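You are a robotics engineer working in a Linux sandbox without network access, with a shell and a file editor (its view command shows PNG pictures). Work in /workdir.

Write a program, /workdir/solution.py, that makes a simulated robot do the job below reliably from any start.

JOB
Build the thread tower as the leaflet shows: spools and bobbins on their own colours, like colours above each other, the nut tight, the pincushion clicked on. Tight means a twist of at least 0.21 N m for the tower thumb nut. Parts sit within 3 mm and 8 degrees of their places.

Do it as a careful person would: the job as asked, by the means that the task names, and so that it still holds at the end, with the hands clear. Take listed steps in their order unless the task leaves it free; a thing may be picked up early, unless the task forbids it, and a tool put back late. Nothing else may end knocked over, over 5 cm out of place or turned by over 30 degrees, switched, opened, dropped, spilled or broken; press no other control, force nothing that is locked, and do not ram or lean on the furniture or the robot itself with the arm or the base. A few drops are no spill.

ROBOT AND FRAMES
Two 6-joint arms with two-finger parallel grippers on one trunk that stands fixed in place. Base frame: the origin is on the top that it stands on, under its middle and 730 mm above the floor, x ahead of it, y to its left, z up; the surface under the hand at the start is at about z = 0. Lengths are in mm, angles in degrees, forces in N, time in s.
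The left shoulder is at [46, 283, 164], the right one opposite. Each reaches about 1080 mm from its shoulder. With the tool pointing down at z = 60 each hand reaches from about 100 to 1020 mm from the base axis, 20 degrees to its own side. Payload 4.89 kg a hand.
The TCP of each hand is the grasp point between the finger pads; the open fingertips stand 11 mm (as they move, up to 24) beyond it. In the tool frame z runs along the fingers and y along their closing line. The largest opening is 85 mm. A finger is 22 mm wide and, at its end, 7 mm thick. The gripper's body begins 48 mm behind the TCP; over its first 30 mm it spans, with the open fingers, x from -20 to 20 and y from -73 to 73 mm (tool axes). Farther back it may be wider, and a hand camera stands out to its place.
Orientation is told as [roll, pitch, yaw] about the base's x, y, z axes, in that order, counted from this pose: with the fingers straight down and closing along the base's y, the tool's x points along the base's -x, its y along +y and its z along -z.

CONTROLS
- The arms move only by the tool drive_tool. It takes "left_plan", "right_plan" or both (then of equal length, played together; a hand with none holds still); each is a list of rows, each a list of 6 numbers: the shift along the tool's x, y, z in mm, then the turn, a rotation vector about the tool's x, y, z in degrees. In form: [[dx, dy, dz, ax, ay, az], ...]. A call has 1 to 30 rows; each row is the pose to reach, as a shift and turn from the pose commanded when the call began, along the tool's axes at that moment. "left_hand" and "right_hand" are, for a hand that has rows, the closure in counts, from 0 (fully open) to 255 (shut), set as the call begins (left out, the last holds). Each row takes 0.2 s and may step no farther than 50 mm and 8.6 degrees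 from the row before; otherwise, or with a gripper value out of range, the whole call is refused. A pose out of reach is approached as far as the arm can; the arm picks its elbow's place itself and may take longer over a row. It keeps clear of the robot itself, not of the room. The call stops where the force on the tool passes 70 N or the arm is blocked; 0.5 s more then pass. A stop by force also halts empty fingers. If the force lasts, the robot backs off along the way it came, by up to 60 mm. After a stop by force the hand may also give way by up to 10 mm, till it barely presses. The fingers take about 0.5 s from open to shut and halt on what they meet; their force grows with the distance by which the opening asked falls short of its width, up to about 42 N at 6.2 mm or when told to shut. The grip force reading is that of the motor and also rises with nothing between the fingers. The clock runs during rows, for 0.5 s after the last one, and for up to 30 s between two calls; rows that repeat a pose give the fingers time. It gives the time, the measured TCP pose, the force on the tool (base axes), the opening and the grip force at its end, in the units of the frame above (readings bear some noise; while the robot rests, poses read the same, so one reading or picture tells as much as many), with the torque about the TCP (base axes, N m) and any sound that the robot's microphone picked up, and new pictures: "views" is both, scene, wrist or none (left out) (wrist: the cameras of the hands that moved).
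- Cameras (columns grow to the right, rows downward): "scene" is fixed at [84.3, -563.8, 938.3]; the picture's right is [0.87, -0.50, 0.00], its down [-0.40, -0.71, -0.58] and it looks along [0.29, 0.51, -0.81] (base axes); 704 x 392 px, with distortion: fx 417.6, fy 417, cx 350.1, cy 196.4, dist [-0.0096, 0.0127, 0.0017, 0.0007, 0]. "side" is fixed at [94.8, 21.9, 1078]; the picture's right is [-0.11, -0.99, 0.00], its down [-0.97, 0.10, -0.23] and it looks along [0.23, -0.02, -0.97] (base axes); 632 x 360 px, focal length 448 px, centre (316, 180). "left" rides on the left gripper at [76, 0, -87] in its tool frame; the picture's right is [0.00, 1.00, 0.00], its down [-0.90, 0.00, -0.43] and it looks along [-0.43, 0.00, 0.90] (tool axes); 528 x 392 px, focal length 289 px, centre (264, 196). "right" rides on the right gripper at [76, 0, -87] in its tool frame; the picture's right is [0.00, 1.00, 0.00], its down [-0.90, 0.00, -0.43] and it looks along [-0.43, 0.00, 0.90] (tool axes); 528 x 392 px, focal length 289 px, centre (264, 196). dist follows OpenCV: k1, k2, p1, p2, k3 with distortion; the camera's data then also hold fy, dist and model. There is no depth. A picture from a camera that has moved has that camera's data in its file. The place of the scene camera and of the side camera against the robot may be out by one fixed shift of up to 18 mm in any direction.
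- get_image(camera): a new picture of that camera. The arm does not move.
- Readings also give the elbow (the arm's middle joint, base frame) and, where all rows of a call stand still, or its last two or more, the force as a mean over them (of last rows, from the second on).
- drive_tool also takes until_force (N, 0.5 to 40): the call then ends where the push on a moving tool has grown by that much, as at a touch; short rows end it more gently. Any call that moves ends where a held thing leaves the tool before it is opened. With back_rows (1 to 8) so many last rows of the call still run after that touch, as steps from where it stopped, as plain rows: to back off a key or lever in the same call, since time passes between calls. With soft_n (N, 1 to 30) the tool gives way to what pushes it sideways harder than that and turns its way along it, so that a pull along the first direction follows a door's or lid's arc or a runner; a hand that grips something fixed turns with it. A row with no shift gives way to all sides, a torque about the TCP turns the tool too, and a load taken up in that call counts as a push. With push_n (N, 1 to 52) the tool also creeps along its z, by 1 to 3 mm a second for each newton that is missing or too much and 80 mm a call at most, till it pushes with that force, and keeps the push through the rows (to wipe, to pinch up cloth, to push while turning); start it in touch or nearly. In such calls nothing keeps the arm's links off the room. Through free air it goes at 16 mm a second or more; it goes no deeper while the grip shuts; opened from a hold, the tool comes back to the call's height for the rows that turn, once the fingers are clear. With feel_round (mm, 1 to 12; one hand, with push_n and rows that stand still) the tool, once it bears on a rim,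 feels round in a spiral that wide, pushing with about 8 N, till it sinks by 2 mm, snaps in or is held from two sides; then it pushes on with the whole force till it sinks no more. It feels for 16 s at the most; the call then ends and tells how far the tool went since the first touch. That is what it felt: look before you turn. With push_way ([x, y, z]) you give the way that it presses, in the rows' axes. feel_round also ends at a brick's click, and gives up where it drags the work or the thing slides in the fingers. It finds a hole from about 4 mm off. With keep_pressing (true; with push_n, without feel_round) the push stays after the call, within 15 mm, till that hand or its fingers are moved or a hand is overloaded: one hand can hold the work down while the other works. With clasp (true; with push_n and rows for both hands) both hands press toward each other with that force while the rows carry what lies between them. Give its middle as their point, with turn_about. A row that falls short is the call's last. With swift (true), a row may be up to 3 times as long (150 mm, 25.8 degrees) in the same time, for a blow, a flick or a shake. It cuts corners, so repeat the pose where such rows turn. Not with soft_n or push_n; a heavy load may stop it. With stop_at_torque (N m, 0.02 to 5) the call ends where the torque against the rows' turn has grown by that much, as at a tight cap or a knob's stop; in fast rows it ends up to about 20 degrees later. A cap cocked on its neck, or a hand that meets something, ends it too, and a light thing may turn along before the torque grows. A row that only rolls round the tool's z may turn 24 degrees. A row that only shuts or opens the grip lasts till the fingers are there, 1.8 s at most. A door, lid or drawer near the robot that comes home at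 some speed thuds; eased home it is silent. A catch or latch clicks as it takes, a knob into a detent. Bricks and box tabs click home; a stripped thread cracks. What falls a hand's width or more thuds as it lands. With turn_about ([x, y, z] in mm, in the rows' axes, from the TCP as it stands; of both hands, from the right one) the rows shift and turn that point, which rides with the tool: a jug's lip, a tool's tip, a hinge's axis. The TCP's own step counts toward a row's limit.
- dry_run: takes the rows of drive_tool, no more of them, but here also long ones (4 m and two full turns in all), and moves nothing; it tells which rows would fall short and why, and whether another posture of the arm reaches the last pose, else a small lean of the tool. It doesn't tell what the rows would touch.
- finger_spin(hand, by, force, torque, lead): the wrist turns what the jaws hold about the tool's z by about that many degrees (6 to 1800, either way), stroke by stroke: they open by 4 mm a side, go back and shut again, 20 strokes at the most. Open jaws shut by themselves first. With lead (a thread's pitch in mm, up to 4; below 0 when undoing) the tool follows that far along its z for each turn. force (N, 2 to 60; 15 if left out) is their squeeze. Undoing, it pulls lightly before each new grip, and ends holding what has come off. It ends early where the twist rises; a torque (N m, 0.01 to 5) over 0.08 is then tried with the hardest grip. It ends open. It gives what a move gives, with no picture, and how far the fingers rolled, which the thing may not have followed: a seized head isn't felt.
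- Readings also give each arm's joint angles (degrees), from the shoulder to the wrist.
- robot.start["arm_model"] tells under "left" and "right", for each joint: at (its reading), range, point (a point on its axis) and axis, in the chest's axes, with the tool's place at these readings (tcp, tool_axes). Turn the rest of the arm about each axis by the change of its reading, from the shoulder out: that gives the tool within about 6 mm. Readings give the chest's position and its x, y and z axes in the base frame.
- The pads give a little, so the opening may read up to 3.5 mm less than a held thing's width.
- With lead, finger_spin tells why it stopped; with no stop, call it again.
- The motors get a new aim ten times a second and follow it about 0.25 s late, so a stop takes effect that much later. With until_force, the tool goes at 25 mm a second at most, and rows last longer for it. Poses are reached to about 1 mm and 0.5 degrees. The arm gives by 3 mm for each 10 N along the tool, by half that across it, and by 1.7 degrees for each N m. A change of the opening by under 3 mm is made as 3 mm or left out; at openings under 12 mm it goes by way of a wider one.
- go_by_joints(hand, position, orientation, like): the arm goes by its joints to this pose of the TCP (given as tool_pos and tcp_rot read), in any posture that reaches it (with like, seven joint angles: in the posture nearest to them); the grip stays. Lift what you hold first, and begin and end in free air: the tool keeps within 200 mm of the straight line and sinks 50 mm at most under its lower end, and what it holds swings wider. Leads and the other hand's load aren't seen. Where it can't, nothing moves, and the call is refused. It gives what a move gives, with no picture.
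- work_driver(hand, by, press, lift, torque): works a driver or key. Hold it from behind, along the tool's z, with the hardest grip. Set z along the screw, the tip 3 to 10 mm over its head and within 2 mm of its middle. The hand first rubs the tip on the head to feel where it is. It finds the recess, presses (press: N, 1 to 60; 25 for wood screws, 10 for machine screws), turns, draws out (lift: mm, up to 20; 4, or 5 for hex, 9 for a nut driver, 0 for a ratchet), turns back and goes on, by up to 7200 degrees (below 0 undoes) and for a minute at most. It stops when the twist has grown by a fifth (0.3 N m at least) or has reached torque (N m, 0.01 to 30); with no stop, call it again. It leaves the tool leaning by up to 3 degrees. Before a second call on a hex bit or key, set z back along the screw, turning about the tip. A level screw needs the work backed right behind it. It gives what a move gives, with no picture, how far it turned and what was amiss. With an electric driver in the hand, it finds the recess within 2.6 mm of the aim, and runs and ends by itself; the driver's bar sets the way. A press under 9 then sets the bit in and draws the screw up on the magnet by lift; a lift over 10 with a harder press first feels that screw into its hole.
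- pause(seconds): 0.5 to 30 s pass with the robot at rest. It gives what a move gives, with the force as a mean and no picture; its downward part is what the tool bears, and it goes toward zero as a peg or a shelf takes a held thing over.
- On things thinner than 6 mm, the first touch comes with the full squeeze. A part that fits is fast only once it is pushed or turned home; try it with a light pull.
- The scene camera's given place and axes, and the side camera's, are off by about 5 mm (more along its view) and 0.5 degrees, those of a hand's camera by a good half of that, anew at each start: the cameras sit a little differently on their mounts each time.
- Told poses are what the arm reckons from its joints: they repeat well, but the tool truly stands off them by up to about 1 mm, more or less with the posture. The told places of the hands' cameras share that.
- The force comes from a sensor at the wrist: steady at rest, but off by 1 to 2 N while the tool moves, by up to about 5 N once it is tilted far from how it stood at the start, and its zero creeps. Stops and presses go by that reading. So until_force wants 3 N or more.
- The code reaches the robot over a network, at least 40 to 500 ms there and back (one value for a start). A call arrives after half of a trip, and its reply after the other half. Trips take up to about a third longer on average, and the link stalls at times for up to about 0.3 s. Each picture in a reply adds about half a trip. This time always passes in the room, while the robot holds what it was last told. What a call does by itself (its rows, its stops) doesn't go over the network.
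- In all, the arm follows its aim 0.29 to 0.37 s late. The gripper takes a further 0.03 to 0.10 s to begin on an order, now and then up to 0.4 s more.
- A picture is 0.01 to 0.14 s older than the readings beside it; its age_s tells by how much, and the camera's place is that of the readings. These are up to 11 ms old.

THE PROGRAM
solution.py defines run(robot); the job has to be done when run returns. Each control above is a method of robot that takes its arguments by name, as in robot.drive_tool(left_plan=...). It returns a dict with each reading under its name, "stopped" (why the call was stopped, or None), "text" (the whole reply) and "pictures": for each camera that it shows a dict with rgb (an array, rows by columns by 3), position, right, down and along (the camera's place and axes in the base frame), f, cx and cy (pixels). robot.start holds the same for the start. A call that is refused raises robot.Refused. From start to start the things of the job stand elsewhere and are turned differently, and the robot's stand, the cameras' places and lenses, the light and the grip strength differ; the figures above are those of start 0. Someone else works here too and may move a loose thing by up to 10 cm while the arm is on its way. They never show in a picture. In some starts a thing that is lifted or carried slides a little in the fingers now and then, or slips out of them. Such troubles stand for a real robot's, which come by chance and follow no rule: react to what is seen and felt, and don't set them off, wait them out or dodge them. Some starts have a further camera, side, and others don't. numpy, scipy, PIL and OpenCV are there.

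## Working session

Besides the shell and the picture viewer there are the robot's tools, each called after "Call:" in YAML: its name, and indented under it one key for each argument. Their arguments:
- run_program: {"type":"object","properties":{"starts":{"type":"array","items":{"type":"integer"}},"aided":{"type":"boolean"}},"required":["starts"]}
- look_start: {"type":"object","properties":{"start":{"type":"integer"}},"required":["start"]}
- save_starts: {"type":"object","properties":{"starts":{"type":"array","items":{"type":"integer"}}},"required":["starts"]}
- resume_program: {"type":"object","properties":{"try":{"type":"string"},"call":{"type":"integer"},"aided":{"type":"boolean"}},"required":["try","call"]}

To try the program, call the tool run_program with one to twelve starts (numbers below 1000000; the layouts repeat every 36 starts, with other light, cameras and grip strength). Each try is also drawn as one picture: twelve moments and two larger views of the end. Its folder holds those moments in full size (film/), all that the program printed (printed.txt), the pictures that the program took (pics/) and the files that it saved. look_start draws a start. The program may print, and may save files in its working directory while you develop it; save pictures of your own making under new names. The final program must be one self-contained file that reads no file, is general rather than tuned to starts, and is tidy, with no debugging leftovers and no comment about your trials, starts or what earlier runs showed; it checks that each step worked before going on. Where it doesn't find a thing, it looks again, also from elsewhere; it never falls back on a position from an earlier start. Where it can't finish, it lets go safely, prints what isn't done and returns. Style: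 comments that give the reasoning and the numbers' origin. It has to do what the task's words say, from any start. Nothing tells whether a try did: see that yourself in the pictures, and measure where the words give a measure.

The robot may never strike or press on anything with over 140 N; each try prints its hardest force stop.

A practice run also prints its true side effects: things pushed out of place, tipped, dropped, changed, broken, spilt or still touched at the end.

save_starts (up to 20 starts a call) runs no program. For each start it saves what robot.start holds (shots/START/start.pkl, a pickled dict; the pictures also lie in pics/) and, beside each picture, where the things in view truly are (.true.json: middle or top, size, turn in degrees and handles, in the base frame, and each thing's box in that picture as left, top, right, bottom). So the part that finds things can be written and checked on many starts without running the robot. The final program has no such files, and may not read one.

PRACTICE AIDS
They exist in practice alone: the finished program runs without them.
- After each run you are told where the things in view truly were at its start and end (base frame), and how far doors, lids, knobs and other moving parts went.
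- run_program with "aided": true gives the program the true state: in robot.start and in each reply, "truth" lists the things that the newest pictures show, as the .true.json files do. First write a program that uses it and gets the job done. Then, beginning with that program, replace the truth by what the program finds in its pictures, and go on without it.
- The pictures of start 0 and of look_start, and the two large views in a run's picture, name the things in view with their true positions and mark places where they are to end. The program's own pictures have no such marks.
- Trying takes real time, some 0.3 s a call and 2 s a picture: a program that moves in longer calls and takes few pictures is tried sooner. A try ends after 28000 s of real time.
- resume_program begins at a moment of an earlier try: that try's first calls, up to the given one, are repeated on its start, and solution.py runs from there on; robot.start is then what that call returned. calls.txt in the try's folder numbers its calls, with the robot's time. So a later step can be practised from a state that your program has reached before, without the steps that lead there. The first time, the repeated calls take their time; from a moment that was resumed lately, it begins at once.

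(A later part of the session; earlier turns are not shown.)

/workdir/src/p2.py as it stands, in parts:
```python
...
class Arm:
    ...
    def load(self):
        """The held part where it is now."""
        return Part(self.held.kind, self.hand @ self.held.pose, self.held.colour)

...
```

View /workdir/runs/015_start0/film.png

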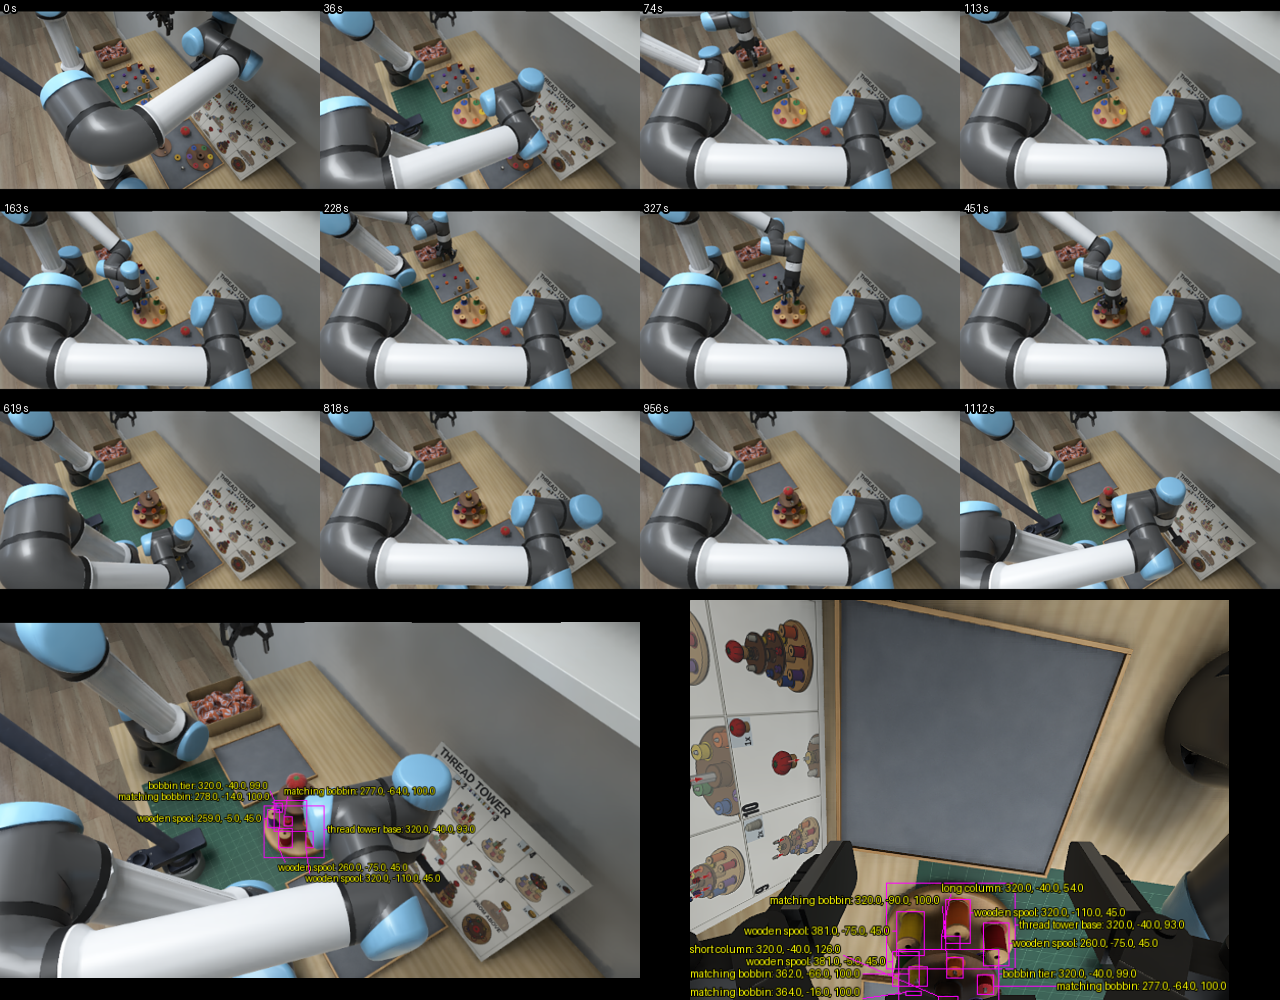

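```bash
cd /workdir && grep -v drive runs/015_start0/trace.txt | cut -c1-260
```

```text
  24.3 #16 base right [319.32 -38.35   0.  ] 30.11 0.9 [-1.08  2.33  1.06]
  40.1 #28 stock [('bobbin tier', [412.2, -380.5, 7.0], 0.9), ('thimble tier', [274.5, -243.6, 7.0], 0.83), ('thumb nut', [314.7, -332.5, 7.0], 0.9), ('pincushion', [420.6, -237.6, 7.0], 0.81), ('thimble', [308.6, -384.6, 7.0], 0.56)]
  66.4 #42 base left [320.2 -40.3   0. ] 90.04 0.92 [-0.29  1.41  4.37]
  82.1 #54 stock [('yellow spool', [399.3, 187.9, 7.0], 0.9), ('orange spool', [357.1, 327.7, 7.0], 0.88), ('green spool', [260.2, 179.0, 7.0], 0.88), ('purple spool', [487.9, 252.9, 0.0], 0.85), ('red spool', [431.0, 313.7, 7.0], 0.84), ('blue spool', [420.9,
  82.1 #55 grasp green spool 0.04 [260.24 178.96  43.   -95.     0.  ] [379.88  -3.23  58.   -95.     0.  ]
  91.5 #57 hover green spool True [-0.29 -0.33  0.  ] 0.0 q 0.87 shown 1.00
 102.2 #63 hold green spool [-0.28 -0.29  0.  ] [ 0. -0.  0.] q 0.82 shown 0.81
 102.2 #63 hold green spool [ 2.91 -0.2  -1.45] [-0.   -2.68 -0.  ] q 0.86 shown 0.81
 102.2 #63 tower [-0.35  0.25  0.49] -0.11 q 0.92 shown 0.57
 106.7 #65 thread -0.1
 110.7 #68 seat green spool [ 0.16 -0.36 -0.08] 0.0 q 0.73 shown 1.00
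 110.7 #69 grasp yellow spool 0.02 [399.28 187.91  43.   -85.     0.  ] [380.01 -73.23  58.   -85.     0.  ]
 114.5 #71 hover yellow spool True [-0.21 -0.32  0.  ] 0.0 q 0.86 shown 1.00
 127.0 #78 hold yellow spool [-0.08 -0.03  0.  ] [ 0.  0. -0.] q 0.76 shown 0.83
 127.0 #78 hold yellow spool [-0.06 -0.06 -0.11] [ 0.    0.26 -0.  ] q 0.76 shown 0.83
 127.0 #78 tower [-0.14  0.45  0.86] -0.14 q 0.66 shown 0.75
 131.5 #80 thread 0.2
 136.2 #83 seat yellow spool [-0.07  0.5   1.01] 0.0 q 0.88 shown 1.00
 136.2 #84 grasp purple spool 0.12 [487.94 252.89  36.   -10.     0.  ] [258.63  -3.46  58.   -10.     0.  ]
 144.1 #88 hover purple spool True [0.33 0.07 0.  ] 0.0 q 0.84 shown 1.00
 156.1 #95 hold purple spool [ 0.12 -0.06  0.  ] [ 0. -0. -0.] q 0.82 shown 0.81
 156.1 #95 hold purple spool [ 3.44  0.05 -1.55] [ 0.  -2.7 -0. ] q 0.89 shown 0.81
 156.1 #95 tower [0.24 0.01 0.12] -0.11 q 0.88 shown 0.42
 160.6 #97 thread 0.1
 165.5 #100 seat purple spool [-0.04  0.23  0.07] 0.0 q 0.82 shown 1.00
 165.5 #101 grasp blue spool 0.08 [420.88 261.83  43.    40.     0.  ] [319.19  31.65  58.    40.     0.  ]
 171.2 #104 hover blue spool True [0.28 0.55 0.  ] 0.0 q 0.78 shown 1.00
 183.0 #111 hold blue spool [-0.51 -0.15  0.  ] [0. 0. 0.] q 0.82 shown 0.83
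 183.0 #111 hold blue spool [ 3.   -0.19 -2.03] [ 0.  -2.3  0. ] q 0.81 shown 0.83
 183.0 #111 tower [0.1  0.2  0.52] -0.11 q 0.72 shown 0.62
 187.6 #113 thread 0.1
 192.2 #116 seat blue spool [-0.15 -0.01  0.88] 0.0 q 0.89 shown 1.00
 192.2 #117 grasp red spool 0.0 [431.02 313.72  43.    40.     0.  ] [258.77 -73.46  58.    40.     0.  ]
 196.8 #119 hover red spool True [0.25 0.36 0.  ] 0.0 q 0.81 shown 1.00
 211.0 #126 hold red spool [0.3 0.2 0. ] [-0.  0. -0.] q 0.77 shown 0.82
 211.0 #126 hold red spool [ 3.89  0.16 -1.66] [ 0.   -2.92  0.  ] q 0.81 shown 0.82
 211.0 #126 tower [0.16 0.56 0.19] -0.08 q 0.82 shown 0.28
 215.6 #128 thread -0.2
 219.7 #131 seat red spool [ 0.11 -0.15  0.56] 0.0 q 0.87 shown 1.00
 219.7 #132 grasp orange spool 0.0 [357.09 327.73  43.    40.     0.  ] [ 319.45 -108.35   58.     40.      0.  ]
 228.0 #136 hover orange spool True [0.16 0.36 0.  ] 0.0 q 0.14 shown 1.00
 241.1 #145 stock [('orange spool', [424.8, 286.0, 7.0], 0.88), ('long column', [394.4, 134.3, 7.0], 0.78), ('short column', [341.0, 134.4, 7.0], 0.87), ('red bobbin', [360.4, 241.1, 7.0], 0.93), ('green bobbin', [485.1, 172.4, 0.0], 0.92), ('yellow bobbin', [
 241.1 #145 TROUBLE the orange spool has been moved
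 241.1 #146 grasp orange spool 0.02 [ 424.81  286.01   43.   -135.      0.  ] [ 319.45 -108.35   58.   -135.      0.  ]
 247.6 #148 hover orange spool True [-0.49 -0.1   0.  ] 0.0 q 0.91 shown 1.00
 262.2 #155 hold orange spool [0.11 0.31 0.  ] [ 0.  0. -0.] q 0.75 shown 0.82
 262.2 #155 hold orange spool [ 0.42  0.09 -0.64] [-0.    0.89 -0.  ] q 0.79 shown 0.82
 262.2 #155 tower [-0.42  0.19  0.31] 0.03 q 0.78 shown 0.49
 266.7 #157 thread -0.0
 270.9 #160 seat orange spool [0.37 0.89 0.99] 0.0 q 0.83 shown 1.00
 270.9 #161 grasp long column 2.54 [ 394.43  134.31   66.89 -135.    -30.  ] [ 319.32  -38.35   81.89 -134.89  -30.  ]
 278.7 #165 hover long column True [-0.34 -0.22  0.  ] 0.0 q 0.86 shown 1.00
 289.3 #171 hold long column [ 1.24 -0.39  0.  ] [ 0.  0. -0.] q 0.80 shown 0.85
 289.3 #171 hold long column [ 1.48 -0.33  0.08] [ 0.   -1.33 -0.  ] q 0.85 shown 0.85
 289.3 #171 tower [-0.34  0.74  0.08] 0.22 q 0.86 shown 0.41
 297.3 #174 thread 79.3
 310.2 #175 felt [-0.86  0.1  21.21 -0.21 -0.1 ]
 311.6 #176 thread 16.1
 321.1 #177 felt [-0.51 -0.89  0.27 -0.5   0.4 ]
 322.4 #178 thread 0.18
 326.4 #181 seat long column [-0.11 -0.19  1.36] 0.0 q 0.69 shown 0.55
 330.8 #184 grasp bobbin tier 2.14 [ 412.22 -380.47   33.39  100.     30.  ] [319.32 -38.35 112.39 100.03  30.  ]
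 334.6 #186 hover bobbin tier True [0.07 0.11 0.  ] -0.1 q 0.83 shown 0.75
 346.4 #192 hold bobbin tier [ 0.18 -0.72  0.  ] [-0.    0.   -0.39] q 0.84 shown 0.68
 346.4 #192 hold bobbin tier [ 0.11 -0.77  1.05] [-0.   -0.13 -0.42] q 0.92 shown 0.68
 346.4 #192 tower [0. 0. 0.] 0.0 q 0.00 shown 0.00
 347.7 #193 tower [ 0.45  1.07 -0.38] 0.02 q 0.78 shown 0.72
 356.6 #196 thread -0.22
 370.9 #205 seat bobbin tier [ 0.14 -0.22 -0.09] -1.03 q 0.91 shown 1.86
 375.9 #209 grasp green bobbin 14.97 [ 485.09  172.36   14.   -170.      0.  ] [ 363.    -14.01  108.   -170.      0.  ]
 381.7 #212 hover green bobbin True [-0.59 -0.05  0.  ] 0.0 q 0.94 shown 1.00
 392.3 #218 hold green bobbin [ 0.03 -0.07  0.  ] [ 0. -0. -0.] q 0.93 shown 0.78
 392.3 #218 hold green bobbin [ 0.6  -0.07 -0.62] [-0.   -0.84 -0.  ] q 0.94 shown 0.78
 392.3 #218 tower [0.07 0.43 0.38] -0.13 q 0.76 shown 0.35
 396.1 #220 thread -0.9
 400.0 #223 seat green bobbin [0.17 0.42 0.64] 0.0 q 0.76 shown 0.67
 400.0 #224 grasp blue bobbin 13.92 [228.16 222.96  25.26  -0.    45.  ] [320.08  11.65 112.26  65.    45.  ]
 409.7 #228 hover blue bobbin True [-0.11 -0.12  0.  ] 0.0 q 0.98 shown 1.00
 420.1 #234 hold blue bobbin [-0.08 -0.36  0.  ] [-0.  0.  0.] q 0.83 shown 0.88
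 420.1 #234 hold blue bobbin [-0.49 -0.36 -0.49] [-0.    1.78 -0.  ] q 0.81 shown 0.88
 420.1 #234 tower [-0.34 -0.04  0.43] -0.22 q 0.88 shown 0.24
 423.6 #236 thread -0.7
 428.1 #239 seat blue bobbin [-0.22 -0.09  0.01] 0.0 q 0.97 shown 0.67
 428.1 #240 grasp orange bobbin 8.58 [294.38 228.01  21.    65.     0.  ] [318.56 -88.34 108.    65.     0.  ]
 433.8 #243 hover orange bobbin True [0.13 0.37 0.  ] 0.0 q 0.98 shown 1.00
 446.4 #250 hold orange bobbin [-0.42 -0.28  0.  ] [-0. -0. -0.] q 0.79 shown 0.76
 446.4 #250 hold orange bobbin [ 1.2  -0.29 -1.77] [-0.   -1.39 -0.  ] q 0.88 shown 0.76
 446.4 #250 tower [ 0.08  0.38 -0.04] 0.04 q 0.85 shown 0.34
 450.1 #252 thread -0.0
 454.0 #255 seat orange bobbin [0.38 0.08 1.21] 0.0 q 0.87 shown 0.67
 454.0 #256 grasp red bobbin 8.59 [360.43 241.13  21.    65.     0.  ] [275.64 -62.69 108.    65.     0.  ]
 462.5 #260 hover red bobbin True [0.25 0.15 0.  ] 0.0 q 0.93 shown 1.00
 474.6 #267 hold red bobbin [ 0.23 -0.29  0.  ] [-0. -0.  0.] q 0.86 shown 0.73
 474.6 #267 hold red bobbin [ 1.76 -0.28 -1.75] [-0.   -0.97  0.  ] q 0.94 shown 0.73
 474.6 #267 tower [0.34 0.36 0.18] 0.21 q 0.85 shown 0.35
 478.5 #269 thread -0.4
 482.5 #272 seat red bobbin [ 0.45 -0.2   0.96] 0.0 q 0.85 shown 0.67
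 482.5 #273 grasp purple bobbin 8.69 [306.32 297.02  21.     5.     0.  ] [276.4  -12.69 108.     5.     0.  ]
 491.2 #277 hover purple bobbin True [ 0.25 -0.22  0.  ] 0.0 q 0.93 shown 1.00
 501.7 #283 hold purple bobbin [ 0.12 -0.16  0.  ] [0. 0. 0.] q 0.80 shown 0.78
 501.7 #283 hold purple bobbin [ 1.04 -0.16 -1.08] [-0.   -0.49  0.  ] q 0.81 shown 0.78
 501.7 #283 tower [0.23 0.26 0.45] 0.61 q 0.82 shown 0.36
 505.6 #285 thread -0.7
 510.0 #288 seat purple bobbin [ 0.21 -0.43  0.92] 0.0 q 0.89 shown 0.67
 510.0 #289 grasp yellow bobbin 13.76 [237.26 328.05  24.04   5.    20.  ] [362.24 -64.   111.04  -5.    20.  ]
 516.6 #292 hover yellow bobbin True [ 0.12 -0.15  0.  ] 0.0 q 0.97 shown 1.00
 529.7 #299 hold yellow bobbin [ 0.04 -0.2   0.  ] [ 0. -0.  0.] q 0.94 shown 0.84
 529.7 #299 hold yellow bobbin [ 0.02 -0.2   0.08] [-0.   -0.07  0.  ] q 0.94 shown 0.84
 529.7 #299 tower [ 0.5  -0.08  0.37] 0.78 q 0.83 shown 0.30
 533.4 #301 thread -0.31
 537.3 #304 seat yellow bobbin [ 0.19 -0.13 -0.83] 0.0 q 0.93 shown 0.67
 537.3 #305 grasp short column 3.89 [ 341.03  134.37   32.89 -130.     30.  ] [ 319.32  -38.35  137.89 -129.89   30.  ]
 546.6 #309 hover short column True [ 0.2  -0.18  0.  ] 0.0 q 0.91 shown 1.00
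 557.1 #315 hold short column [ 0.27 -0.25  0.  ] [-0. -0.  0.] q 0.72 shown 0.90
 557.1 #315 hold short column [ 0.27 -0.26  0.59] [ 0.   -0.06 -0.  ] q 0.73 shown 0.90
 557.1 #315 tower [0.22 0.39 0.62] 0.01 q 0.79 shown 0.21
 563.7 #317 thread 0.0
 568.3 #320 seat short column [0.5  0.35 3.33] 0.0 q 0.90 shown 0.70
 574.0 #324 grasp thimble tier 0.61 [ 274.48 -243.58   28.    100.      0.  ] [319.32 -38.35 161.   100.09   0.  ]
 578.3 #326 hover thimble tier True [ 0.76 -0.21  0.  ] -1.3 q 0.73 shown 0.94
 588.9 #332 hold thimble tier [ 0.3  -0.72  0.  ] [ 0.   -0.   -0.14] q 0.65 shown 0.85
 588.9 #332 hold thimble tier [ 0.34 -0.66 -0.22] [0.   0.25 0.03] q 0.66 shown 0.85
 588.9 #332 tower [ 0.87 -0.26 -0.24] 0.1 q 0.75 shown 0.20
 590.2 #333 tower [ 0.04  0.7  -0.4 ] -0.17 q 0.71 shown 0.52
 595.4 #335 thread -0.1
 610.0 #344 seat thimble tier [ 0.1   0.16 -1.49] 0.53 q 0.78 shown 1.85
 610.0 #345 grasp thumb nut 0.99 [ 314.69 -332.48   21.5    90.      0.  ] [319.32 -38.35 180.5   90.11   0.  ]
 616.3 #348 hover thumb nut True [ 0.82 -0.32  0.  ] 0.0 q 0.88 shown 1.00
 628.3 #355 hold thumb nut [ 0.23 -0.83  0.  ] [ 0. -0. -0.] q 0.83 shown 0.88
 628.3 #355 hold thumb nut [-0.87 -0.81  2.04] [-0.   -0.35 -0.  ] q 0.92 shown 0.88
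 628.3 #355 tower [ 0.75 -0.35 -0.58] 0.11 q 0.66 shown 0.23
 631.7 #357 thread 9.6
 637.8 #358 felt [ 1.24 -0.01 -0.1   0.29 -0.1 ]
 639.1 #359 thread -0.1
 643.0 #362 seat thumb nut [ 0.9  -1.14  1.45] 0.0 q 0.83 shown 0.73
 713.7 #366    spin [ 319.79  -40.01  175.9  -110.61   -0.4 ] [0.03, -0.05, 0.0] ['fingers rolled: 1110.0', 'strokes: 7']
 776.5 #367    spin [ 319.85  -38.93  171.4  -109.9     0.4 ] [0.04, -0.03, -0.01] ['fingers rolled: 900.0', 'strokes: 6']
 801.9 #368    spin [319.49 -39.73 170.1  -48.1    0.3 ] [0.11, -0.01, -0.01] ['fingers rolled: 126.0', 'strokes: 3', 'stopped: the twist at the wrist rose to the torque asked for']
 801.9 #368 nut -10.4 the twist at the wrist rose to the torque asked for
 804.5 #370 seat thumb nut [-0.71  0.17  0.64] 0.0 q 0.63 shown 0.73
 814.5 #377 seat thimble tier [-0.15 -0.03 -1.59] -0.14 q 0.77 shown 1.29
 818.4 #380 grasp thimble 9.06 [303.3  123.79  23.73 -90.    10.  ] [319.05   0.65 163.73 -90.    10.  ]
 824.6 #383 hover thimble True [-0.13 -0.18  0.  ] 0.0 q 0.80 shown 1.00
 834.7 #389 hold thimble [0.17 0.17 0.  ] [-0. -0. -0.] q 0.64 shown 0.90
 834.7 #389 hold thimble [ 0.47  0.19 -0.82] [0.   0.23 0.  ] q 0.64 shown 0.90
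 834.7 #389 tower [-0.1   0.27  0.54] -0.16 q 0.80 shown 0.23
 838.2 #391 thread 0.0
 842.4 #394 seat thimble [-0.29  0.11 -1.16] 0.0 q 0.78 shown 1.00
 847.8 #398 grasp thimble 7.84 [ 308.56 -384.61   22.    100.      0.  ] [319.59 -77.35 162.   100.     0.  ]
 851.8 #400 hover thimble True [ 0.84 -0.09  0.  ] 0.0 q 0.93 shown 1.00
 864.1 #407 hold thimble [ 0.13 -0.73  0.  ] [-0. -0.  0.] q 0.66 shown 0.92
 864.1 #407 hold thimble [-0.51 -0.82  1.42] [-0.  -1.1  0. ] q 0.68 shown 0.92
 864.1 #407 tower [ 0.81 -0.34  0.1 ] -0.12 q 0.71 shown 0.25
 867.7 #409 thread -0.5
 872.4 #412 seat thimble [-0.15 -0.3   0.19] 0.0 q 0.93 shown 1.00
 872.4 #413 grasp pincushion 0.0 [ 420.6  -237.62   32.    100.      0.  ] [319.32 -38.35 202.   100.11   0.  ]
 877.7 #416 hover pincushion True [-0.82  0.1   0.  ] 0.0 q 0.83 shown 1.00
 889.5 #422 hold pincushion [-0.73 -1.17  0.  ] [ 0. -0. -0.] q 0.64 shown 0.71
 889.5 #422 hold pincushion [-2.87 -1.    1.37] [ 0.    2.51 -0.  ] q 0.68 shown 0.71
 889.5 #422 tower [ 0.58 -0.3  -0.29] 0.08 q 0.71 shown 0.20
 892.6 #424 touch 6.9
 898.4 #427 pressed 20 -0.2
 900.9 #428 TROUBLE the pincushion hasn't clicked on
 925.6 #442 stock []
 929.9 #445 dry [ 350.   -261.22  239.29  -90.      0.  ] right hand would fall short: row 4, 5, 6 (row 4: joint 6 at its end (1 is at the shoulder); short by 27.0 mm and 101.0 degrees; another posture of the arm reaches the last pose)
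 929.9 #446 dry [ 350.   -261.22  239.29  -90.      0.  ] right hand would fall short: row 4, 5, 6 (row 4: joint 6 at its end (1 is at the shoulder); short by 27.0 mm and 101.0 degrees; another posture of the arm reaches the last pose)
 929.9 #447 dry [ 350.   -261.22  239.29  -90.      0.  ] right hand would fall short: row 4, 5, 6, 7, 8, 9, 10 (row 4: joint 6 at its end (1 is at the shoulder); short by 27.0 mm and 100.0 degrees; another posture of the arm reaches the last pose)
 929.9 #448 dry [ 350.   -261.22  239.29  -90.      0.  ] right hand would fall short: row 4, 5, 6 (row 4: joint 6 at its end (1 is at the shoulder); short by 27.0 mm and 101.0 degrees; another posture of the arm reaches the last pose)
 929.9 #449 dry [ 350.   -261.22  239.29  -90.      0.  ] right hand would fall short: row 4, 5, 6, 7, 8, 9, 10 (row 4: joint 6 at its end (1 is at the shoulder); short by 27.0 mm and 100.0 degrees; another posture of the arm reaches the last pose)
 929.9 #450 dry [ 350.   -261.22  239.29  -90.      0.  ] right hand would fall short: row 8, 9, 10, 11, 12, 13, 14 (row 8: joint 6 at its end (1 is at the shoulder); short by 30.0 mm and 95.0 degrees; another posture of the arm reaches the last pose)
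 929.9 #451 dry [ 362.2  -262.82  239.29 -105.      0.  ] right hand would fall short: row 4, 5, 6 (row 4: joint 6 at its end (1 is at the shoulder); short by 23.0 mm and 85.0 degrees; another posture of the arm reaches the last pose)
 929.9 #452 dry [ 362.2  -262.82  239.29 -105.      0.  ] right hand would fall short: row 4, 5, 6 (row 4: joint 6 at its end (1 is at the shoulder); short by 23.0 mm and 85.0 degrees; another posture of the arm reaches the last pose)
 929.9 #453 dry [ 362.2  -262.82  239.29 -105.      0.  ] right hand would fall short: row 4, 5, 6 (row 4: joint 6 at its end (1 is at the shoulder); short by 23.0 mm and 85.0 degrees; another posture of the arm reaches the last pose)
 929.9 #454 dry [ 362.2  -262.82  239.29 -105.      0.  ] right hand would fall short: row 4, 5, 6 (row 4: joint 6 at its end (1 is at the shoulder); short by 23.0 mm and 85.0 degrees; another posture of the arm reaches the last pose)
 929.9 #455 dry [ 362.2  -262.82  239.29 -105.      0.  ] right hand would fall short: row 4, 5, 6 (row 4: joint 6 at its end (1 is at the shoulder); short by 23.0 mm and 85.0 degrees; another posture of the arm reaches the last pose)
 929.9 #456 dry [ 362.2  -262.82  239.29 -105.      0.  ] right hand would fall short: row 8, 9, 10, 11, 12, 13, 14 (row 8: joint 6 at its end (1 is at the shoulder); short by 24.0 mm and 80.0 degrees; another posture of the arm reaches the last pose)
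 952.0 #469 stock []
 955.1 #472 dry [350.   184.53 239.29  90.     0.  ] left hand would fall short: row 4, 5, 6 (row 4: joint 6 at its end (1 is at the shoulder); short by 35.0 mm and 88.0 degrees; another posture of the arm reaches the last pose)
 955.1 #473 dry [350.   184.53 239.29  90.     0.  ] left hand would fall short: row 4, 5, 6 (row 4: joint 6 at its end (1 is at the shoulder); short by 35.0 mm and 88.0 degrees; another posture of the arm reaches the last pose)
 955.1 #474 dry [350.   184.53 239.29  90.     0.  ] left hand would fall short: row 4, 5, 6 (row 4: joint 6 at its end (1 is at the shoulder); short by 35.0 mm and 88.0 degrees; another posture of the arm reaches the last pose)
 955.1 #475 dry [350.   184.53 239.29  90.     0.  ] left hand would fall short: row 4, 5, 6 (row 4: joint 6 at its end (1 is at the shoulder); short by 35.0 mm and 88.0 degrees; another posture of the arm reaches the last pose)
 955.1 #476 dry [350.   184.53 239.29  90.     0.  ] left hand would fall short: row 4, 5, 6 (row 4: joint 6 at its end (1 is at the shoulder); short by 35.0 mm and 88.0 degrees; another posture of the arm reaches the last pose)
 955.1 #477 dry [350.   184.53 239.29  90.     0.  ] left hand would fall short: row 8, 9, 10, 11, 12, 13, 14 (row 8: joint 6 at its end (1 is at the shoulder); short by 38.0 mm and 86.0 degrees; another posture of the arm reaches the last pose)
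 975.6 #490 stock []
 995.1 #501 stock []
 995.1 #502 dry [ 459.86 -103.46  220.5   -60.      0.  ] right hand would fall short: row 4, 5, 6 (row 4: joint 6 at its end (1 is at the shoulder); short by 54.0 mm and 101.0 degrees; another posture of the arm reaches the last pose)
 995.1 #503 dry [ 459.86 -103.46  220.5   -60.      0.  ] right hand would fall short: row 8, 9, 10 (row 8: joint 6 at its end (1 is at the shoulder); short by 48.0 mm and 101.0 degrees; another posture of the arm reaches the last pose)
 995.1 #504 dry [ 459.86 -103.46  220.5   -60.      0.  ] right hand would fall short: row 8, 9, 10 (row 8: joint 6 at its end (1 is at the shoulder); short by 42.0 mm and 100.0 degrees; another posture of the arm reaches the last pose)
 995.1 #505 dry [ 459.86 -103.46  220.5   -60.      0.  ] right hand would fall short: row 4, 5, 6 (row 4: joint 6 at its end (1 is at the shoulder); short by 54.0 mm and 101.0 degrees; another posture of the arm reaches the last pose)
 995.1 #506 dry [ 459.86 -103.46  220.5   -60.      0.  ] right hand would fall short: row 8, 9, 10 (row 8: joint 6 at its end (1 is at the shoulder); short by 42.0 mm and 100.0 degrees; another posture of the arm reaches the last pose)
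 995.1 #507 dry [ 459.86 -103.46  220.5   -60.      0.  ] right hand would fall short: row 8, 9, 10 (row 8: joint 6 at its end (1 is at the shoulder); short by 37.0 mm and 99.0 degrees; another posture of the arm reaches the last pose)
 995.1 #508 dry [469.57 -99.43 220.5  -75.     0.  ] right hand would fall short: row 4, 5, 6 (row 4: joint 6 at its end (1 is at the shoulder); short by 49.0 mm and 86.0 degrees; another posture of the arm reaches the last pose)
 995.1 #509 dry [469.57 -99.43 220.5  -75.     0.  ] right hand would fall short: row 8, 9, 10 (row 8: joint 6 at its end (1 is at the shoulder); short by 44.0 mm and 85.0 degrees; another posture of the arm reaches the last pose)
 995.1 #510 dry [469.57 -99.43 220.5  -75.     0.  ] right hand would fall short: row 8, 9, 10 (row 8: joint 6 at its end (1 is at the shoulder); short by 38.0 mm and 85.0 degrees; another posture of the arm reaches the last pose)
 995.1 #511 dry [469.57 -99.43 220.5  -75.     0.  ] right hand would fall short: row 4, 5, 6 (row 4: joint 6 at its end (1 is at the shoulder); short by 49.0 mm and 86.0 degrees; another posture of the arm reaches the last pose)
 995.1 #512 dry [469.57 -99.43 220.5  -75.     0.  ] right hand would fall short: row 8, 9, 10 (row 8: joint 6 at its end (1 is at the shoulder); short by 38.0 mm and 85.0 degrees; another posture of the arm reaches the last pose)
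 995.1 #513 dry [469.57 -99.43 220.5  -75.     0.  ] right hand would fall short: row 8, 9, 10 (row 8: joint 6 at its end (1 is at the shoulder); short by 33.0 mm and 84.0 degrees; another posture of the arm reaches the last pose)
1014.2 #522 stock []
1033.7 #533 stock []
1053.7 #544 stock []
1072.9 #555 stock []
1093.7 #567 stock []
1111.6 #579 stock []
1111.6 #579 cpu 24.97
```

```bash
cd /workdir && for s in 0 3 14; do grep -A3 -B6 " pressed " runs/015_start$s/trace.txt | cut -c1-330; echo; done; grep -B4 -A4 "thread 79.3" runs/015_start0/trace.txt | cut -c1-400
```

```text
 890.9 #423    drive r [318.   -37.59 217.4  100.11   0.1 ] 1 miss [0.06 0.41 0.2 ] F [-0.5, -0.7, 0.2] w 49.7 {} []
 892.6 #424    drive r [318.   -37.59 199.4  100.11   0.1 ] 6 miss [ 0.12 -0.39 -9.9 ] F [0.4, 0.0, -0.6] w 49.7 {'until_force': 4} ["stopped in row 5 (right hand): the force on the tool changed by as much as was asked; the commanded pose now lies on the row's line, as far along as the tool got"]
 892.6 #424 touch 6.9
 894.6 #425    drive r [318.4  -37.62 209.3  100.4    0.1 ] 5 miss [-0.28 -0.76  6.  ] F [-0.8, -0.9, 9.6] w 49.7 {'push_n': 8} []
 896.5 #426    drive r [319.12 -37.22 203.3  100.4    0.1 ] 5 miss [0.08 0.14 0.1 ] F [-0.1, 0.0, 12.7] w 49.7 {'push_n': 14} []
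 898.4 #427    drive r [319.02 -37.3  203.2  100.4    0.  ] 5 miss [0.3  0.08 1.  ] F [1.3, -1.6, 17.4] w 49.7 {'push_n': 20} ['heard: snap']
 898.4 #427 pressed 20 -0.2
 900.9 #428    drive r [318.   -37.59 208.4  100.11   0.1 ] 7 miss [ 0.18 -0.89  6.2 ] F [7.1, -0.4, 2.6] w 49.7 {'until_force': 23} []
 900.9 #428 TROUBLE the pincushion hasn't clicked on
 903.2 #429    drive r [318.92 -37.62 202.2  100.1    0.1 ] 1 miss [-0.86  2.    0.8 ] F [-0.5, -0.4, 0.8] w 62.9 {'right_hand': 67} []

 916.3 #473    drive r [270.91   9.25 216.99  -2.22   0.3 ] 1 miss [ 0.45 -0.47  0.09] F [0.6, -0.2, -0.4] w 50.0 {} []
 918.0 #474    drive r [270.91   9.25 198.99  -2.22   0.3 ] 6 miss [ -0.4   -0.63 -10.31] F [1.8, 0.8, -1.3] w 50.0 {'until_force': 4} ["stopped in row 5 (right hand): the force on the tool changed by as much as was asked; the commanded pose now lies on the row's line, as far along as the tool got"]
 918.0 #474 touch 7.31
 919.7 #475    drive r [271.33   8.54 209.3   -2.2    0.3 ] 5 miss [-0.23  0.17  6.2 ] F [0.8, -1.1, 7.7] w 50.0 {'push_n': 8} []
 921.5 #476    drive r [271.54   8.72 203.1   -2.2    0.3 ] 5 miss [ 0.2  -0.03  0.1 ] F [2.3, -1.7, 12.7] w 50.0 {'push_n': 14} []
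 923.3 #477    drive r [271.38   8.74 203.    -2.2    0.1 ] 5 miss [-0.5  -0.02  0.8 ] F [1.6, -1.9, 20.2] w 50.0 {'push_n': 20} ['heard: snap']
 923.3 #477 pressed 20 0.21
 925.3 #478    drive r [270.91   9.25 207.99  -2.22   0.3 ] 6 miss [-0.88 -0.42  5.78] F [7.1, -2.3, 5.2] w 50.0 {'until_force': 23} []
 925.3 #478 TROUBLE the pincushion hasn't clicked on
 927.2 #479    drive r [271.8    8.76 202.2   -2.1   -0.  ] 1 miss [2.12 0.66 2.1 ] F [0.6, 0.1, 0.0] w 63.2 {'right_hand': 66} []

1058.1 #642    drive r [213.19 -26.38 217.7  101.07   0.  ] 1 miss [ 0.02 -0.    0.3 ] F [0.0, -0.5, -0.1] w 49.6 {} []
1059.8 #643    drive r [213.19 -26.38 199.7  101.07   0.  ] 6 miss [  0.08  -0.3  -11.6 ] F [-0.1, 0.5, 0.2] w 49.6 {'until_force': 4} ["stopped in row 5 (right hand): the force on the tool changed by as much as was asked; the commanded pose now lies on the row's line, as far along as the tool got"]
1059.8 #643 touch 8.6
1061.7 #644    drive r [213.5 -26.4 211.3 101.3   0. ] 5 miss [-0.98  0.31  1.2 ] F [-1.6, 2.3, 6.9] w 49.6 {'push_n': 8} []
1063.6 #645    drive r [212.99 -25.44 210.1  101.3   -0.3 ] 5 miss [-0.2   0.16  6.8 ] F [-3.0, 4.3, 12.6] w 49.6 {'push_n': 14} []
1065.5 #646    drive r [212.79 -25.24 203.3  101.3   -0.3 ] 5 miss [-0.6  -0.02  1.  ] F [-3.9, 3.6, 18.0] w 49.6 {'push_n': 20} ['heard: snap']
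1065.5 #646 pressed 20 -0.4
1067.8 #647    drive r [213.19 -26.38 208.7  101.07   0.  ] 7 miss [-1.   0.   5.8] F [-1.9, 9.8, 2.4] w 49.6 {'until_force': 23} []
1067.8 #647 TROUBLE the pincushion hasn't clicked on
1070.4 #648    drive r [213.   -25.31 202.9  101.    -0.4 ] 1 miss [2.44 0.09 1.58] F [0.0, 0.3, 0.2] w 62.8 {'right_hand': 68} []

 289.3 #171 tower [-0.34  0.74  0.08] 0.22 q 0.86 shown 0.41
 290.5 #172    drive l [ 320.51  -37.7   251.62 -134.89  -30.1 ] 1 miss [-0.19 -0.23 -0.12] F [0.2, 1.6, -0.6] w 27.1 {} []
 294.5 #173    drive l [ 320.46  -37.68  192.68 -134.91  -30.1 ] 15 miss [-0.03 -0.05  0.67] F [0.4, 1.9, 0.5] w 27.1 {'until_force': 4} []
 297.3 #174    drive l [ 320.48  -37.69  133.68 -134.9   -30.1 ] 15 miss [-13.98  -0.49 -23.38] F [0.3, 1.3, 0.3] w 27.1 {'until_force': 4} ["stopped in row 10 (left hand): the force on the tool changed by as much as was asked; the commanded pose now lies on the row's line, as far along as the tool got"]
 297.3 #174 thread 79.3
 310.2 #175    drive l [ 319.86  -37.6   160.92 -135.    -30.1 ] 2 miss [29.02 -0.14 50.34] F [-1.9, -1.6, 1.9] w 27.1 {'push_n': 8, 'feel_round': 4} []
 310.2 #175 felt [-0.86  0.1  21.21 -0.21 -0.1 ]
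 311.6 #176    drive l [ 319.64  -37.6    78.62 -135.1   -30.2 ] 7 miss [ -9.61   0.28 -16.52] F [0.2, 1.3, 0.1] w 27.1 {'until_force': 4} ["stopped in row 3 (left hand): the force on the tool changed by as much as was asked; the commanded pose now lies on the row's line, as far along as the tool got"]
 311.6 #176 thread 16.1
```

```bash
cd /workdir && for s in 3 14; do grep -v "drive\| hold \| hover .*True.*q 0.[6-9]\| tower .* q 0.[6-9]\| seat .* q 0.[6-9]\|stock" runs/015_start$s/trace.txt | grep -v "thread -\?0\." | awk '/ dry /{ if (p) next; p=1; print; next} {p=0; print}' | cut -c1-230; echo; done
```

```text
  20.3 #14 base right [271.47   8.46   0.  ] 84.71 0.94 [-0.19  1.26  1.4 ]
  58.8 #40 base left [272.28   8.44   0.  ] 84.68 0.9 [-0.91 -1.39  3.38]
  74.0 #54 grasp purple spool 0.0 [285.1  236.67  43.   -70.     0.  ] [214.34  48.9   58.   -70.     0.  ]
  82.3 #56 hover purple spool True [ 0.57 -0.48  0.  ] 0.0 q 0.06 shown 1.00
  96.7 #65 TROUBLE the purple spool has been moved
  96.7 #66 grasp purple spool 0.07 [ 321.07  181.34   43.   -160.      0.  ] [ 214.34   48.9    58.   -160.      0.  ]
 115.9 #77 thread 31.2
 124.7 #78 felt [-1.43  0.54 -0.6   0.1   0.5 ]
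 129.9 #83 grasp yellow spool 0.12 [371.68 243.79  43.   -90.     0.  ] [328.61 -31.98  58.   -90.     0.  ]
 155.8 #100 grasp green spool 0.14 [440.47 266.59  36.   -15.     0.  ] [335.06  37.72  58.   -20.     0.  ]
 182.0 #117 grasp blue spool 0.04 [371.3  309.85  43.   -40.     0.  ] [277.93  78.16  58.   -40.     0.  ]
 205.2 #132 grasp orange spool 0.15 [439.14 344.3   36.    10.     0.  ] [265.02 -61.24  58.    30.     0.  ]
 232.8 #148 grasp red spool 0.6 [284.36 377.5   43.    45.     0.  ] [207.88 -20.8   58.    45.     0.  ]
 262.9 #165 grasp long column 2.54 [362.69 193.82  66.89  45.   -30.  ] [271.47   8.46  81.89  44.71 -30.  ]
 286.9 #178 thread 90.2
 299.7 #179 felt [-0.    0.74 30.22 -0.31 -0.2 ]
 301.2 #180 thread 22.3
 310.5 #181 felt [0.54 1.13 0.02 0.45 0.9 ]
 321.8 #189 grasp bobbin tier 2.16 [ 362.51 -333.4    33.39  100.     30.  ] [271.47   8.46 112.39  94.51  30.  ]
 336.4 #197 tower [0. 0. 0.] 0.0 q 0.00 shown 0.00
 341.6 #200 thread 67.79
 354.4 #201 felt [ 0.09 -0.57 11.71 -0.2   0.24]
 355.7 #202 thread 5.79
 362.2 #203 felt [ 0.58 -0.47 -0.16  0.   -0.7 ]
 381.1 #217 grasp blue bobbin 14.98 [ 442.49  198.46   14.   -150.      0.  ] [ 276.37   58.22  108.   -130.      0.  ]
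 401.2 #231 grasp green bobbin 9.3 [ 188.91  227.15   22.73 -170.    -10.  ] [ 317.01   29.1   109.73 -170.    -10.  ]
 422.3 #246 grasp red bobbin 9.4 [ 246.87  283.47   22.73 -150.    -10.  ] [ 225.93  -12.18  109.73 -150.    -10.  ]
 441.6 #258 thread 13.5
 449.9 #259 felt [-1.03 -2.55 -1.31  0.9   0.4 ]
 451.0 #260 thread -1.31
 454.9 #263 seat red bobbin [-0.1   0.35 -0.87] 0.0 q 0.53 shown 0.33
 454.9 #264 grasp purple bobbin 8.77 [ 297.89  303.65   21.   -150.      0.  ] [ 230.83   37.58  108.   -180.      0.  ]
 472.6 #275 tower [ 0.34  0.53 -0.13] 0.3 q 0.44 shown 0.25
 482.1 #282 refind [-0.24 -0.21  0.  ] 0.88
 496.9 #292 grasp orange bobbin 8.67 [ 333.64  329.7    21.   -125.      0.  ] [ 269.02  -41.7   108.   -125.      0.  ]
 523.0 #309 grasp yellow bobbin 11.21 [226.47 376.41  24.89 -75.    30.  ] [313.39 -18.65 111.89 -55.    30.  ]
 551.4 #326 grasp short column 4.99 [276.94 179.56  32.89  35.    30.  ] [271.24   8.25 137.89  32.78  30.  ]
 584.9 #345 grasp thimble tier 0.61 [ 224.8  -196.63   28.    100.      0.  ] [271.24   8.25 161.    98.95   0.  ]
 603.9 #356 thread 14.0
 617.1 #357 felt [ 1.17 -0.2  -0.7   0.72 -0.2 ]
 631.1 #368 grasp thumb nut 1.79 [ 231.24 -294.51   23.23   40.     10.  ] [271.24   8.25 182.23  37.78  10.  ]
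 650.6 #380 thread 19.4
 655.1 #381 felt [ 0.12 -1.46  0.23 -0.12  0.8 ]
 730.1 #389    spin [ 271.48    8.5   176.1  -102.1    -0.  ] [-0.15, -0.04, 0.0] ['fingers rolled: 1110.0', 'strokes: 7']
 791.3 #390    spin [ 271.37    8.93  173.2  -102.2     0.7 ] [-0.02, 0.0, -0.01] ['fingers rolled: 900.0', 'strokes: 6']
 815.4 #391    spin [271.29   8.48 172.8  -41.01   0.6 ] [-0.07, 0.05, 0.02] ['fingers rolled: 130.0', 'strokes: 3', 'stopped: the twist at the wrist rose to the torque asked for']
 815.4 #391 nut -7.7 the twist at the wrist rose to the torque asked for
 826.5 #401 dry [ 189.5  -365.68   25.04 -175.    -20.  ] right hand would fall short: row 4, 5, 6, 7, 8 (row 4: the arm would meet the robot's body; short by 102.0 mm and 119.0 degrees; another posture of the arm reaches the last
 826.5 #413 grasp thimble 10.76 [ 189.5  -365.68   26.26    5.     40.  ] [266.71 -30.49 166.26 -95.    40.  ]
 854.2 #429 dry [ 400. -400.  268.  100.  -15.] right hand would fall short: row 4, 5, 6 (row 4: joint 6 at its end (1 is at the shoulder); short by 40.0 mm and 54.0 degrees; another posture of the arm reaches the last pose)
 854.2 #434 TROUBLE the right arm has no clear way
 873.6 #447 grasp thimble 7.31 [ 233.96  178.39   22.   -100.      0.  ] [ 275.77   46.99  162.   -100.      0.  ]
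 887.7 #455 tower [-0.3  -0.56 -0.04] -1.95 q 0.55 shown 0.27
 898.2 #463 grasp pincushion 0.18 [ 413.48 -186.47   32.      0.      0.  ] [271.24   8.25 202.    -2.22   0.  ]
 915.2 #472 tower [ 0.43 -0.42  0.52] -0.68 q 0.52 shown 0.22
 918.0 #474 touch 7.31
 923.3 #477 pressed 20 0.21
 925.3 #478 TROUBLE the pincushion hasn't clicked on
 952.2 #495 dry [ 350.   -214.41  239.29  -90.      0.  ] right hand would fall short: row 4, 5, 6 (row 4: joint 6 at its end (1 is at the shoulder); short by 33.0 mm and 93.0 degrees; another posture of the arm reaches the last p
1119.4 #620 cpu 25.69

  21.9 #14 base right [215.54 -25.07   0.  ] -63.88 0.94 [ 0.73 -1.18  4.86]
  64.3 #40 base left [216.05 -25.36   0.  ] 175.89 0.93 [-0.08  0.05 -0.91]
  80.2 #53 grasp orange spool 0.18 [490.4  172.85  36.    15.     0.  ] [145.7  -20.33  58.    25.     0.  ]
 107.0 #64 thread 27.3
 114.9 #65 felt [-1.52 -1.03 -3.5   0.1  -0.4 ]
 116.0 #66 thread -3.5
 120.1 #70 grasp purple spool 0.35 [335.14 179.51  43.   -45.     0.  ] [254.57  33.04  58.   -70.     0.  ]
 146.2 #86 grasp red spool 0.0 [282.15 185.42  43.   -70.     0.  ] [184.73  37.78  58.   -70.     0.  ]
 162.3 #96 thread 31.6
 170.5 #97 felt [-1.43 -0.24 -0.1   0.4  -0.1 ]
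 176.2 #102 grasp green spool 0.06 [ 301.76  306.63   43.   -105.      0.  ] [ 246.35  -87.93   58.   -105.      0.  ]
 203.1 #117 grasp blue spool 0.3 [485.69 315.88  36.    -5.     0.  ] [285.38 -29.81  58.   -45.     0.  ]
 233.2 #134 grasp yellow spool 0.04 [384.74 322.43  43.   -70.     0.  ] [176.51 -83.19  58.   -70.     0.  ]
 262.1 #149 grasp long column 2.54 [409.73 115.04  66.89 -70.   -30.  ] [215.54 -25.07  81.89 -68.88 -30.  ]
 294.0 #164 thread 23.63
 301.5 #165 felt [-0.68 -0.09 -0.29 -0.87 -0.1 ]
 311.3 #172 grasp bobbin tier 2.45 [ 404.72 -373.61   33.39  100.     30.  ] [215.54 -25.07 112.39   7.61  30.  ]
 328.6 #181 tower [0. 0. 0.] 0.0 q 0.00 shown 0.00
 354.8 #197 grasp purple bobbin 23.84 [ 220.06  157.7    25.26 -170.     40.  ] [243.62  16.3  112.26  30.    40.  ]
 365.2 #203 dry [244.    16.54 140.71  29.96  40.  ] left hand would fall short: row 4, 5, 6 (row 4: joint 6 at its end (1 is at the shoulder); short by 25.0 mm and 109.0 degrees; another posture of the arm reaches the last pose)
 365.2 #208 TROUBLE the left arm has no clear way
 368.2 #210 dry [200.59 122.43 220.5   60.     0.  ] left hand would fall short: row 4, 5, 6 (row 4: joint 6 at its end (1 is at the shoulder); short by 29.0 mm and 77.0 degrees; another posture of the arm reaches the last pose)
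 396.0 #266 grasp purple bobbin 22.67 [ 221.31  157.31   25.26 -170.     40.  ] [243.62  16.3  112.26  30.    40.  ]
 406.8 #271 dry [243.38  16.18 141.71  29.96  40.  ] left hand would fall short: row 4, 5, 6 (row 4: joint 6 at its end (1 is at the shoulder); short by 25.0 mm and 109.0 degrees; another posture of the arm reaches the last pose)
 406.8 #276 TROUBLE the left arm has no clear way
 409.8 #278 dry [201.32 122.16 220.5   60.     0.  ] left hand would fall short: row 4, 5, 6 (row 4: joint 6 at its end (1 is at the shoulder); short by 28.0 mm and 77.0 degrees; another posture of the arm reaches the last pose)
 437.3 #334 grasp purple bobbin 22.64 [ 221.19  156.9    25.26 -170.     40.  ] [243.62  16.3  112.26  30.    40.  ]
 448.1 #339 dry [243.63  16.33 141.38  29.96  39.8 ] left hand would fall short: row 4, 5, 6 (row 4: joint 6 at its end (1 is at the shoulder); short by 25.0 mm and 109.0 degrees; another posture of the arm reaches the last pose)
 448.1 #344 TROUBLE the left arm has no clear way
 451.2 #346 dry [201.39 121.88 220.5   60.     0.  ] left hand would fall short: row 4, 5, 6 (row 4: joint 6 at its end (1 is at the shoulder); short by 28.0 mm and 77.0 degrees; another posture of the arm reaches the last pose)
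 478.6 #402 grasp purple bobbin 22.33 [221.49 156.6   24.89   5.   -30.  ] [ 243.62   16.3   111.89 -100.    -30.  ]
 505.8 #416 grasp blue bobbin 8.7 [ 238.2   194.39   21.   -170.      0.  ] [ 265.41  -28.71  108.   -170.      0.  ]
 529.1 #431 grasp orange bobbin 8.61 [ 339.57  236.2    21.   -150.      0.  ] [ 165.67  -21.44  108.   -150.      0.  ]
 555.1 #447 grasp red bobbin 9.66 [238.41 260.71  22.73  -5.    10.  ] [193.75  19.93 109.73 -45.    10.  ]
 579.4 #460 thread -1.09
 583.3 #464 grasp green bobbin 14.84 [493.35 264.38  14.   -30.     0.  ] [237.33 -70.08 108.   -30.     0.  ]
 610.2 #480 grasp yellow bobbin 12.94 [238.29 326.51  24.04   5.    20.  ] [187.46 -66.44 111.04 -95.    20.  ]
 640.5 #497 grasp short column 2.1 [341.29 132.08  29.   -95.     0.  ] [215.54 -25.07 134.   -93.88   0.  ]
 663.2 #509 thread 42.4
 677.2 #510 felt [-0.48  0.53 -0.5  -0.42 -0.1 ]
 686.8 #517 grasp thimble tier 0.89 [ 271.17 -233.07   28.    100.      0.  ] [215.54 -25.07 161.   186.38   0.  ]
 714.0 #533 dry [206.03 -25.07 275.92   0.     0.  ] right hand would fall short: row 4, 5, 6 (row 4: joint 6 at its end (1 is at the shoulder); short by 18.0 mm and 133.0 degrees; another posture of the arm reaches the last pose)
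 729.5 #552 grasp thumb nut 1.74 [ 287.94 -358.53   23.23  130.    -10.  ] [215.54 -25.07 182.23 131.12 -10.  ]
 826.1 #571    spin [214.53 -25.71 176.4  -99.6   -0.4 ] [0.0, 0.01, 0.01] ['fingers rolled: 1110.0', 'strokes: 7']
 888.1 #572    spin [214.68 -26.03 172.6  -99.7   -0.1 ] [0.04, 0.04, 0.01] ['fingers rolled: 900.0', 'strokes: 6']
 912.5 #573    spin [214.64 -25.65 171.5  -36.8   -0.3 ] [-0.01, 0.01, 0.02] ['fingers rolled: 129.0', 'strokes: 3', 'stopped: the twist at the wrist rose to the torque asked for']
 912.5 #573 nut -9.0 the twist at the wrist rose to the torque asked for
 924.6 #583 grasp thimble 11.1 [ 225.1  -350.87   26.14    0.     50.  ] [254.39 -28.52 166.14  -5.    50.  ]
 945.8 #594 thread 7.89
 964.1 #595 felt [ 3.28 -2.41 -0.22 -2.63  0.5 ]
 969.9 #599 seat thimble [ 0.81 -0.91 -5.7 ] 0.0 q 0.55 shown 1.00
 974.5 #602 grasp thimble 12.77 [282.05 116.01  25.04 -90.    20.  ] [176.69 -21.63 165.04  -5.    20.  ]
 980.6 #605 hover thimble True [ 0.25 -0.41  0.  ] 0.0 q 0.51 shown 1.00
 996.7 #614 thread 5.58
1015.0 #615 felt [-1.61  1.45 -0.54 -2.37  0.9 ]
1021.3 #619 seat thimble [-0.8   0.79 -8.39] 0.0 q 0.59 shown 1.00
1026.9 #623 grasp pincushion 0.0 [ 416.69 -231.17   32.    100.      0.  ] [215.54 -25.07 202.   101.12   0.  ]
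1052.1 #638 refind [-2.4  -0.59  0.  ] 0.92
1056.8 #641 tower [ 0.19 -0.11 -0.19] -0.04 q 0.46 shown 0.23
1059.8 #643 touch 8.6
1065.5 #646 pressed 20 -0.4
1067.8 #647 TROUBLE the pincushion hasn't clicked on
1087.6 #659 dry [ 350.   -247.95  239.29  -90.      0.  ] right hand would fall short: row 4, 5, 6 (row 4: joint 6 at its end (1 is at the shoulder); short by 36.0 mm and 81.0 degrees; another posture of the arm reaches the last p
1277.7 #827 cpu 30.93
```

```bash
cd /workdir && cat > dev/basemove.py <<'EOF'
import pickle,sys,numpy as np
for d in sys.argv[1:]:
    L=pickle.load(open(f'runs/{d}/log.pkl','rb')); last=None
    for i,(n,k,o) in enumerate(L):
        if isinstance(o,dict) and o.get('truth'):
            t=o['truth']
            if isinstance(t,dict): t=sum(t.values(),[])
            for x in t:
                if 'base' in x['name']:
                    cur=(tuple(x.get('middle')),x.get('turn',x.get('turn_deg')))
                    if cur!=last: print(d,i,o['time'],cur); last=cur
                    break
EOF
python3 - <<'EOF'
import pickle
L=pickle.load(open('/workdir/runs/015_start3/log.pkl','rb'))
for n,k,o in L[1:]:
    if isinstance(o,dict) and o.get('truth'):
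        print(type(o['truth']),str(o['truth'])[:400]);break
EOF
python3 dev/basemove.py 015_start3 015_start14; ls -la runs/015_start3; df -h /workdir | tail -1
```

```text
<class 'list'> [{'name': 'thread tower base', 'centre': [271.0, 9.0, 93.0], 'size': [200.0, 200.0, 186.0], 'yaw': -95.0, 'tilt': 0, 'foot_top_z': [0.0, 186.0]}, {'name': 'wooden spool', 'centre': [285.0, 378.0, 30.0], 'size': [32.0, 30.0, 46.0], 'yaw': -152.0, 'tilt': 0, 'foot_top_z': [7.0, 53.0]}, {'name': 'matching bobbin', 'centre': [247.0, 284.0, 13.0], 'size': [20.0, 20.0, 12.0], 'yaw': -107.0, 'tilt': 0, '
total 80724
drwxr-xr-x  4 agent agent     4096 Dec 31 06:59 .
drwxr-xr-x 25 agent agent     4096 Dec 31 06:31 ..
-rw-r--r--  1 agent agent    13689 Jan  1  1970 calls.txt
drwxr-xr-x  2 agent agent     4096 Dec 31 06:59 film
-rw-r--r--  1 agent agent  1471606 Jan  1  1970 film.png
-rw-r--r--  1 agent agent 80985964 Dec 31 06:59 log.pkl
drwxr-xr-x  2 agent agent    12288 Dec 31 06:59 pics
-rw-r--r--  1 agent agent      185 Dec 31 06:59 printed.txt
-rw-r--r--  1 agent agent    62347 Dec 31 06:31 solution.py
-rw-r--r--  1 agent agent    89615 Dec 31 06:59 trace.txt
/dev/vda        252G  2.2G   79G   3% /Traceback (most recent call last):
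  File "/workdir/dev/basemove.py", line 10, in <module>
    cur=(tuple(x.get('middle')),x.get('turn',x.get('turn_deg')))
         ~~~~~^^^^^^^^^^^^^^^^^
TypeError: 'NoneType' object is not iterable
```

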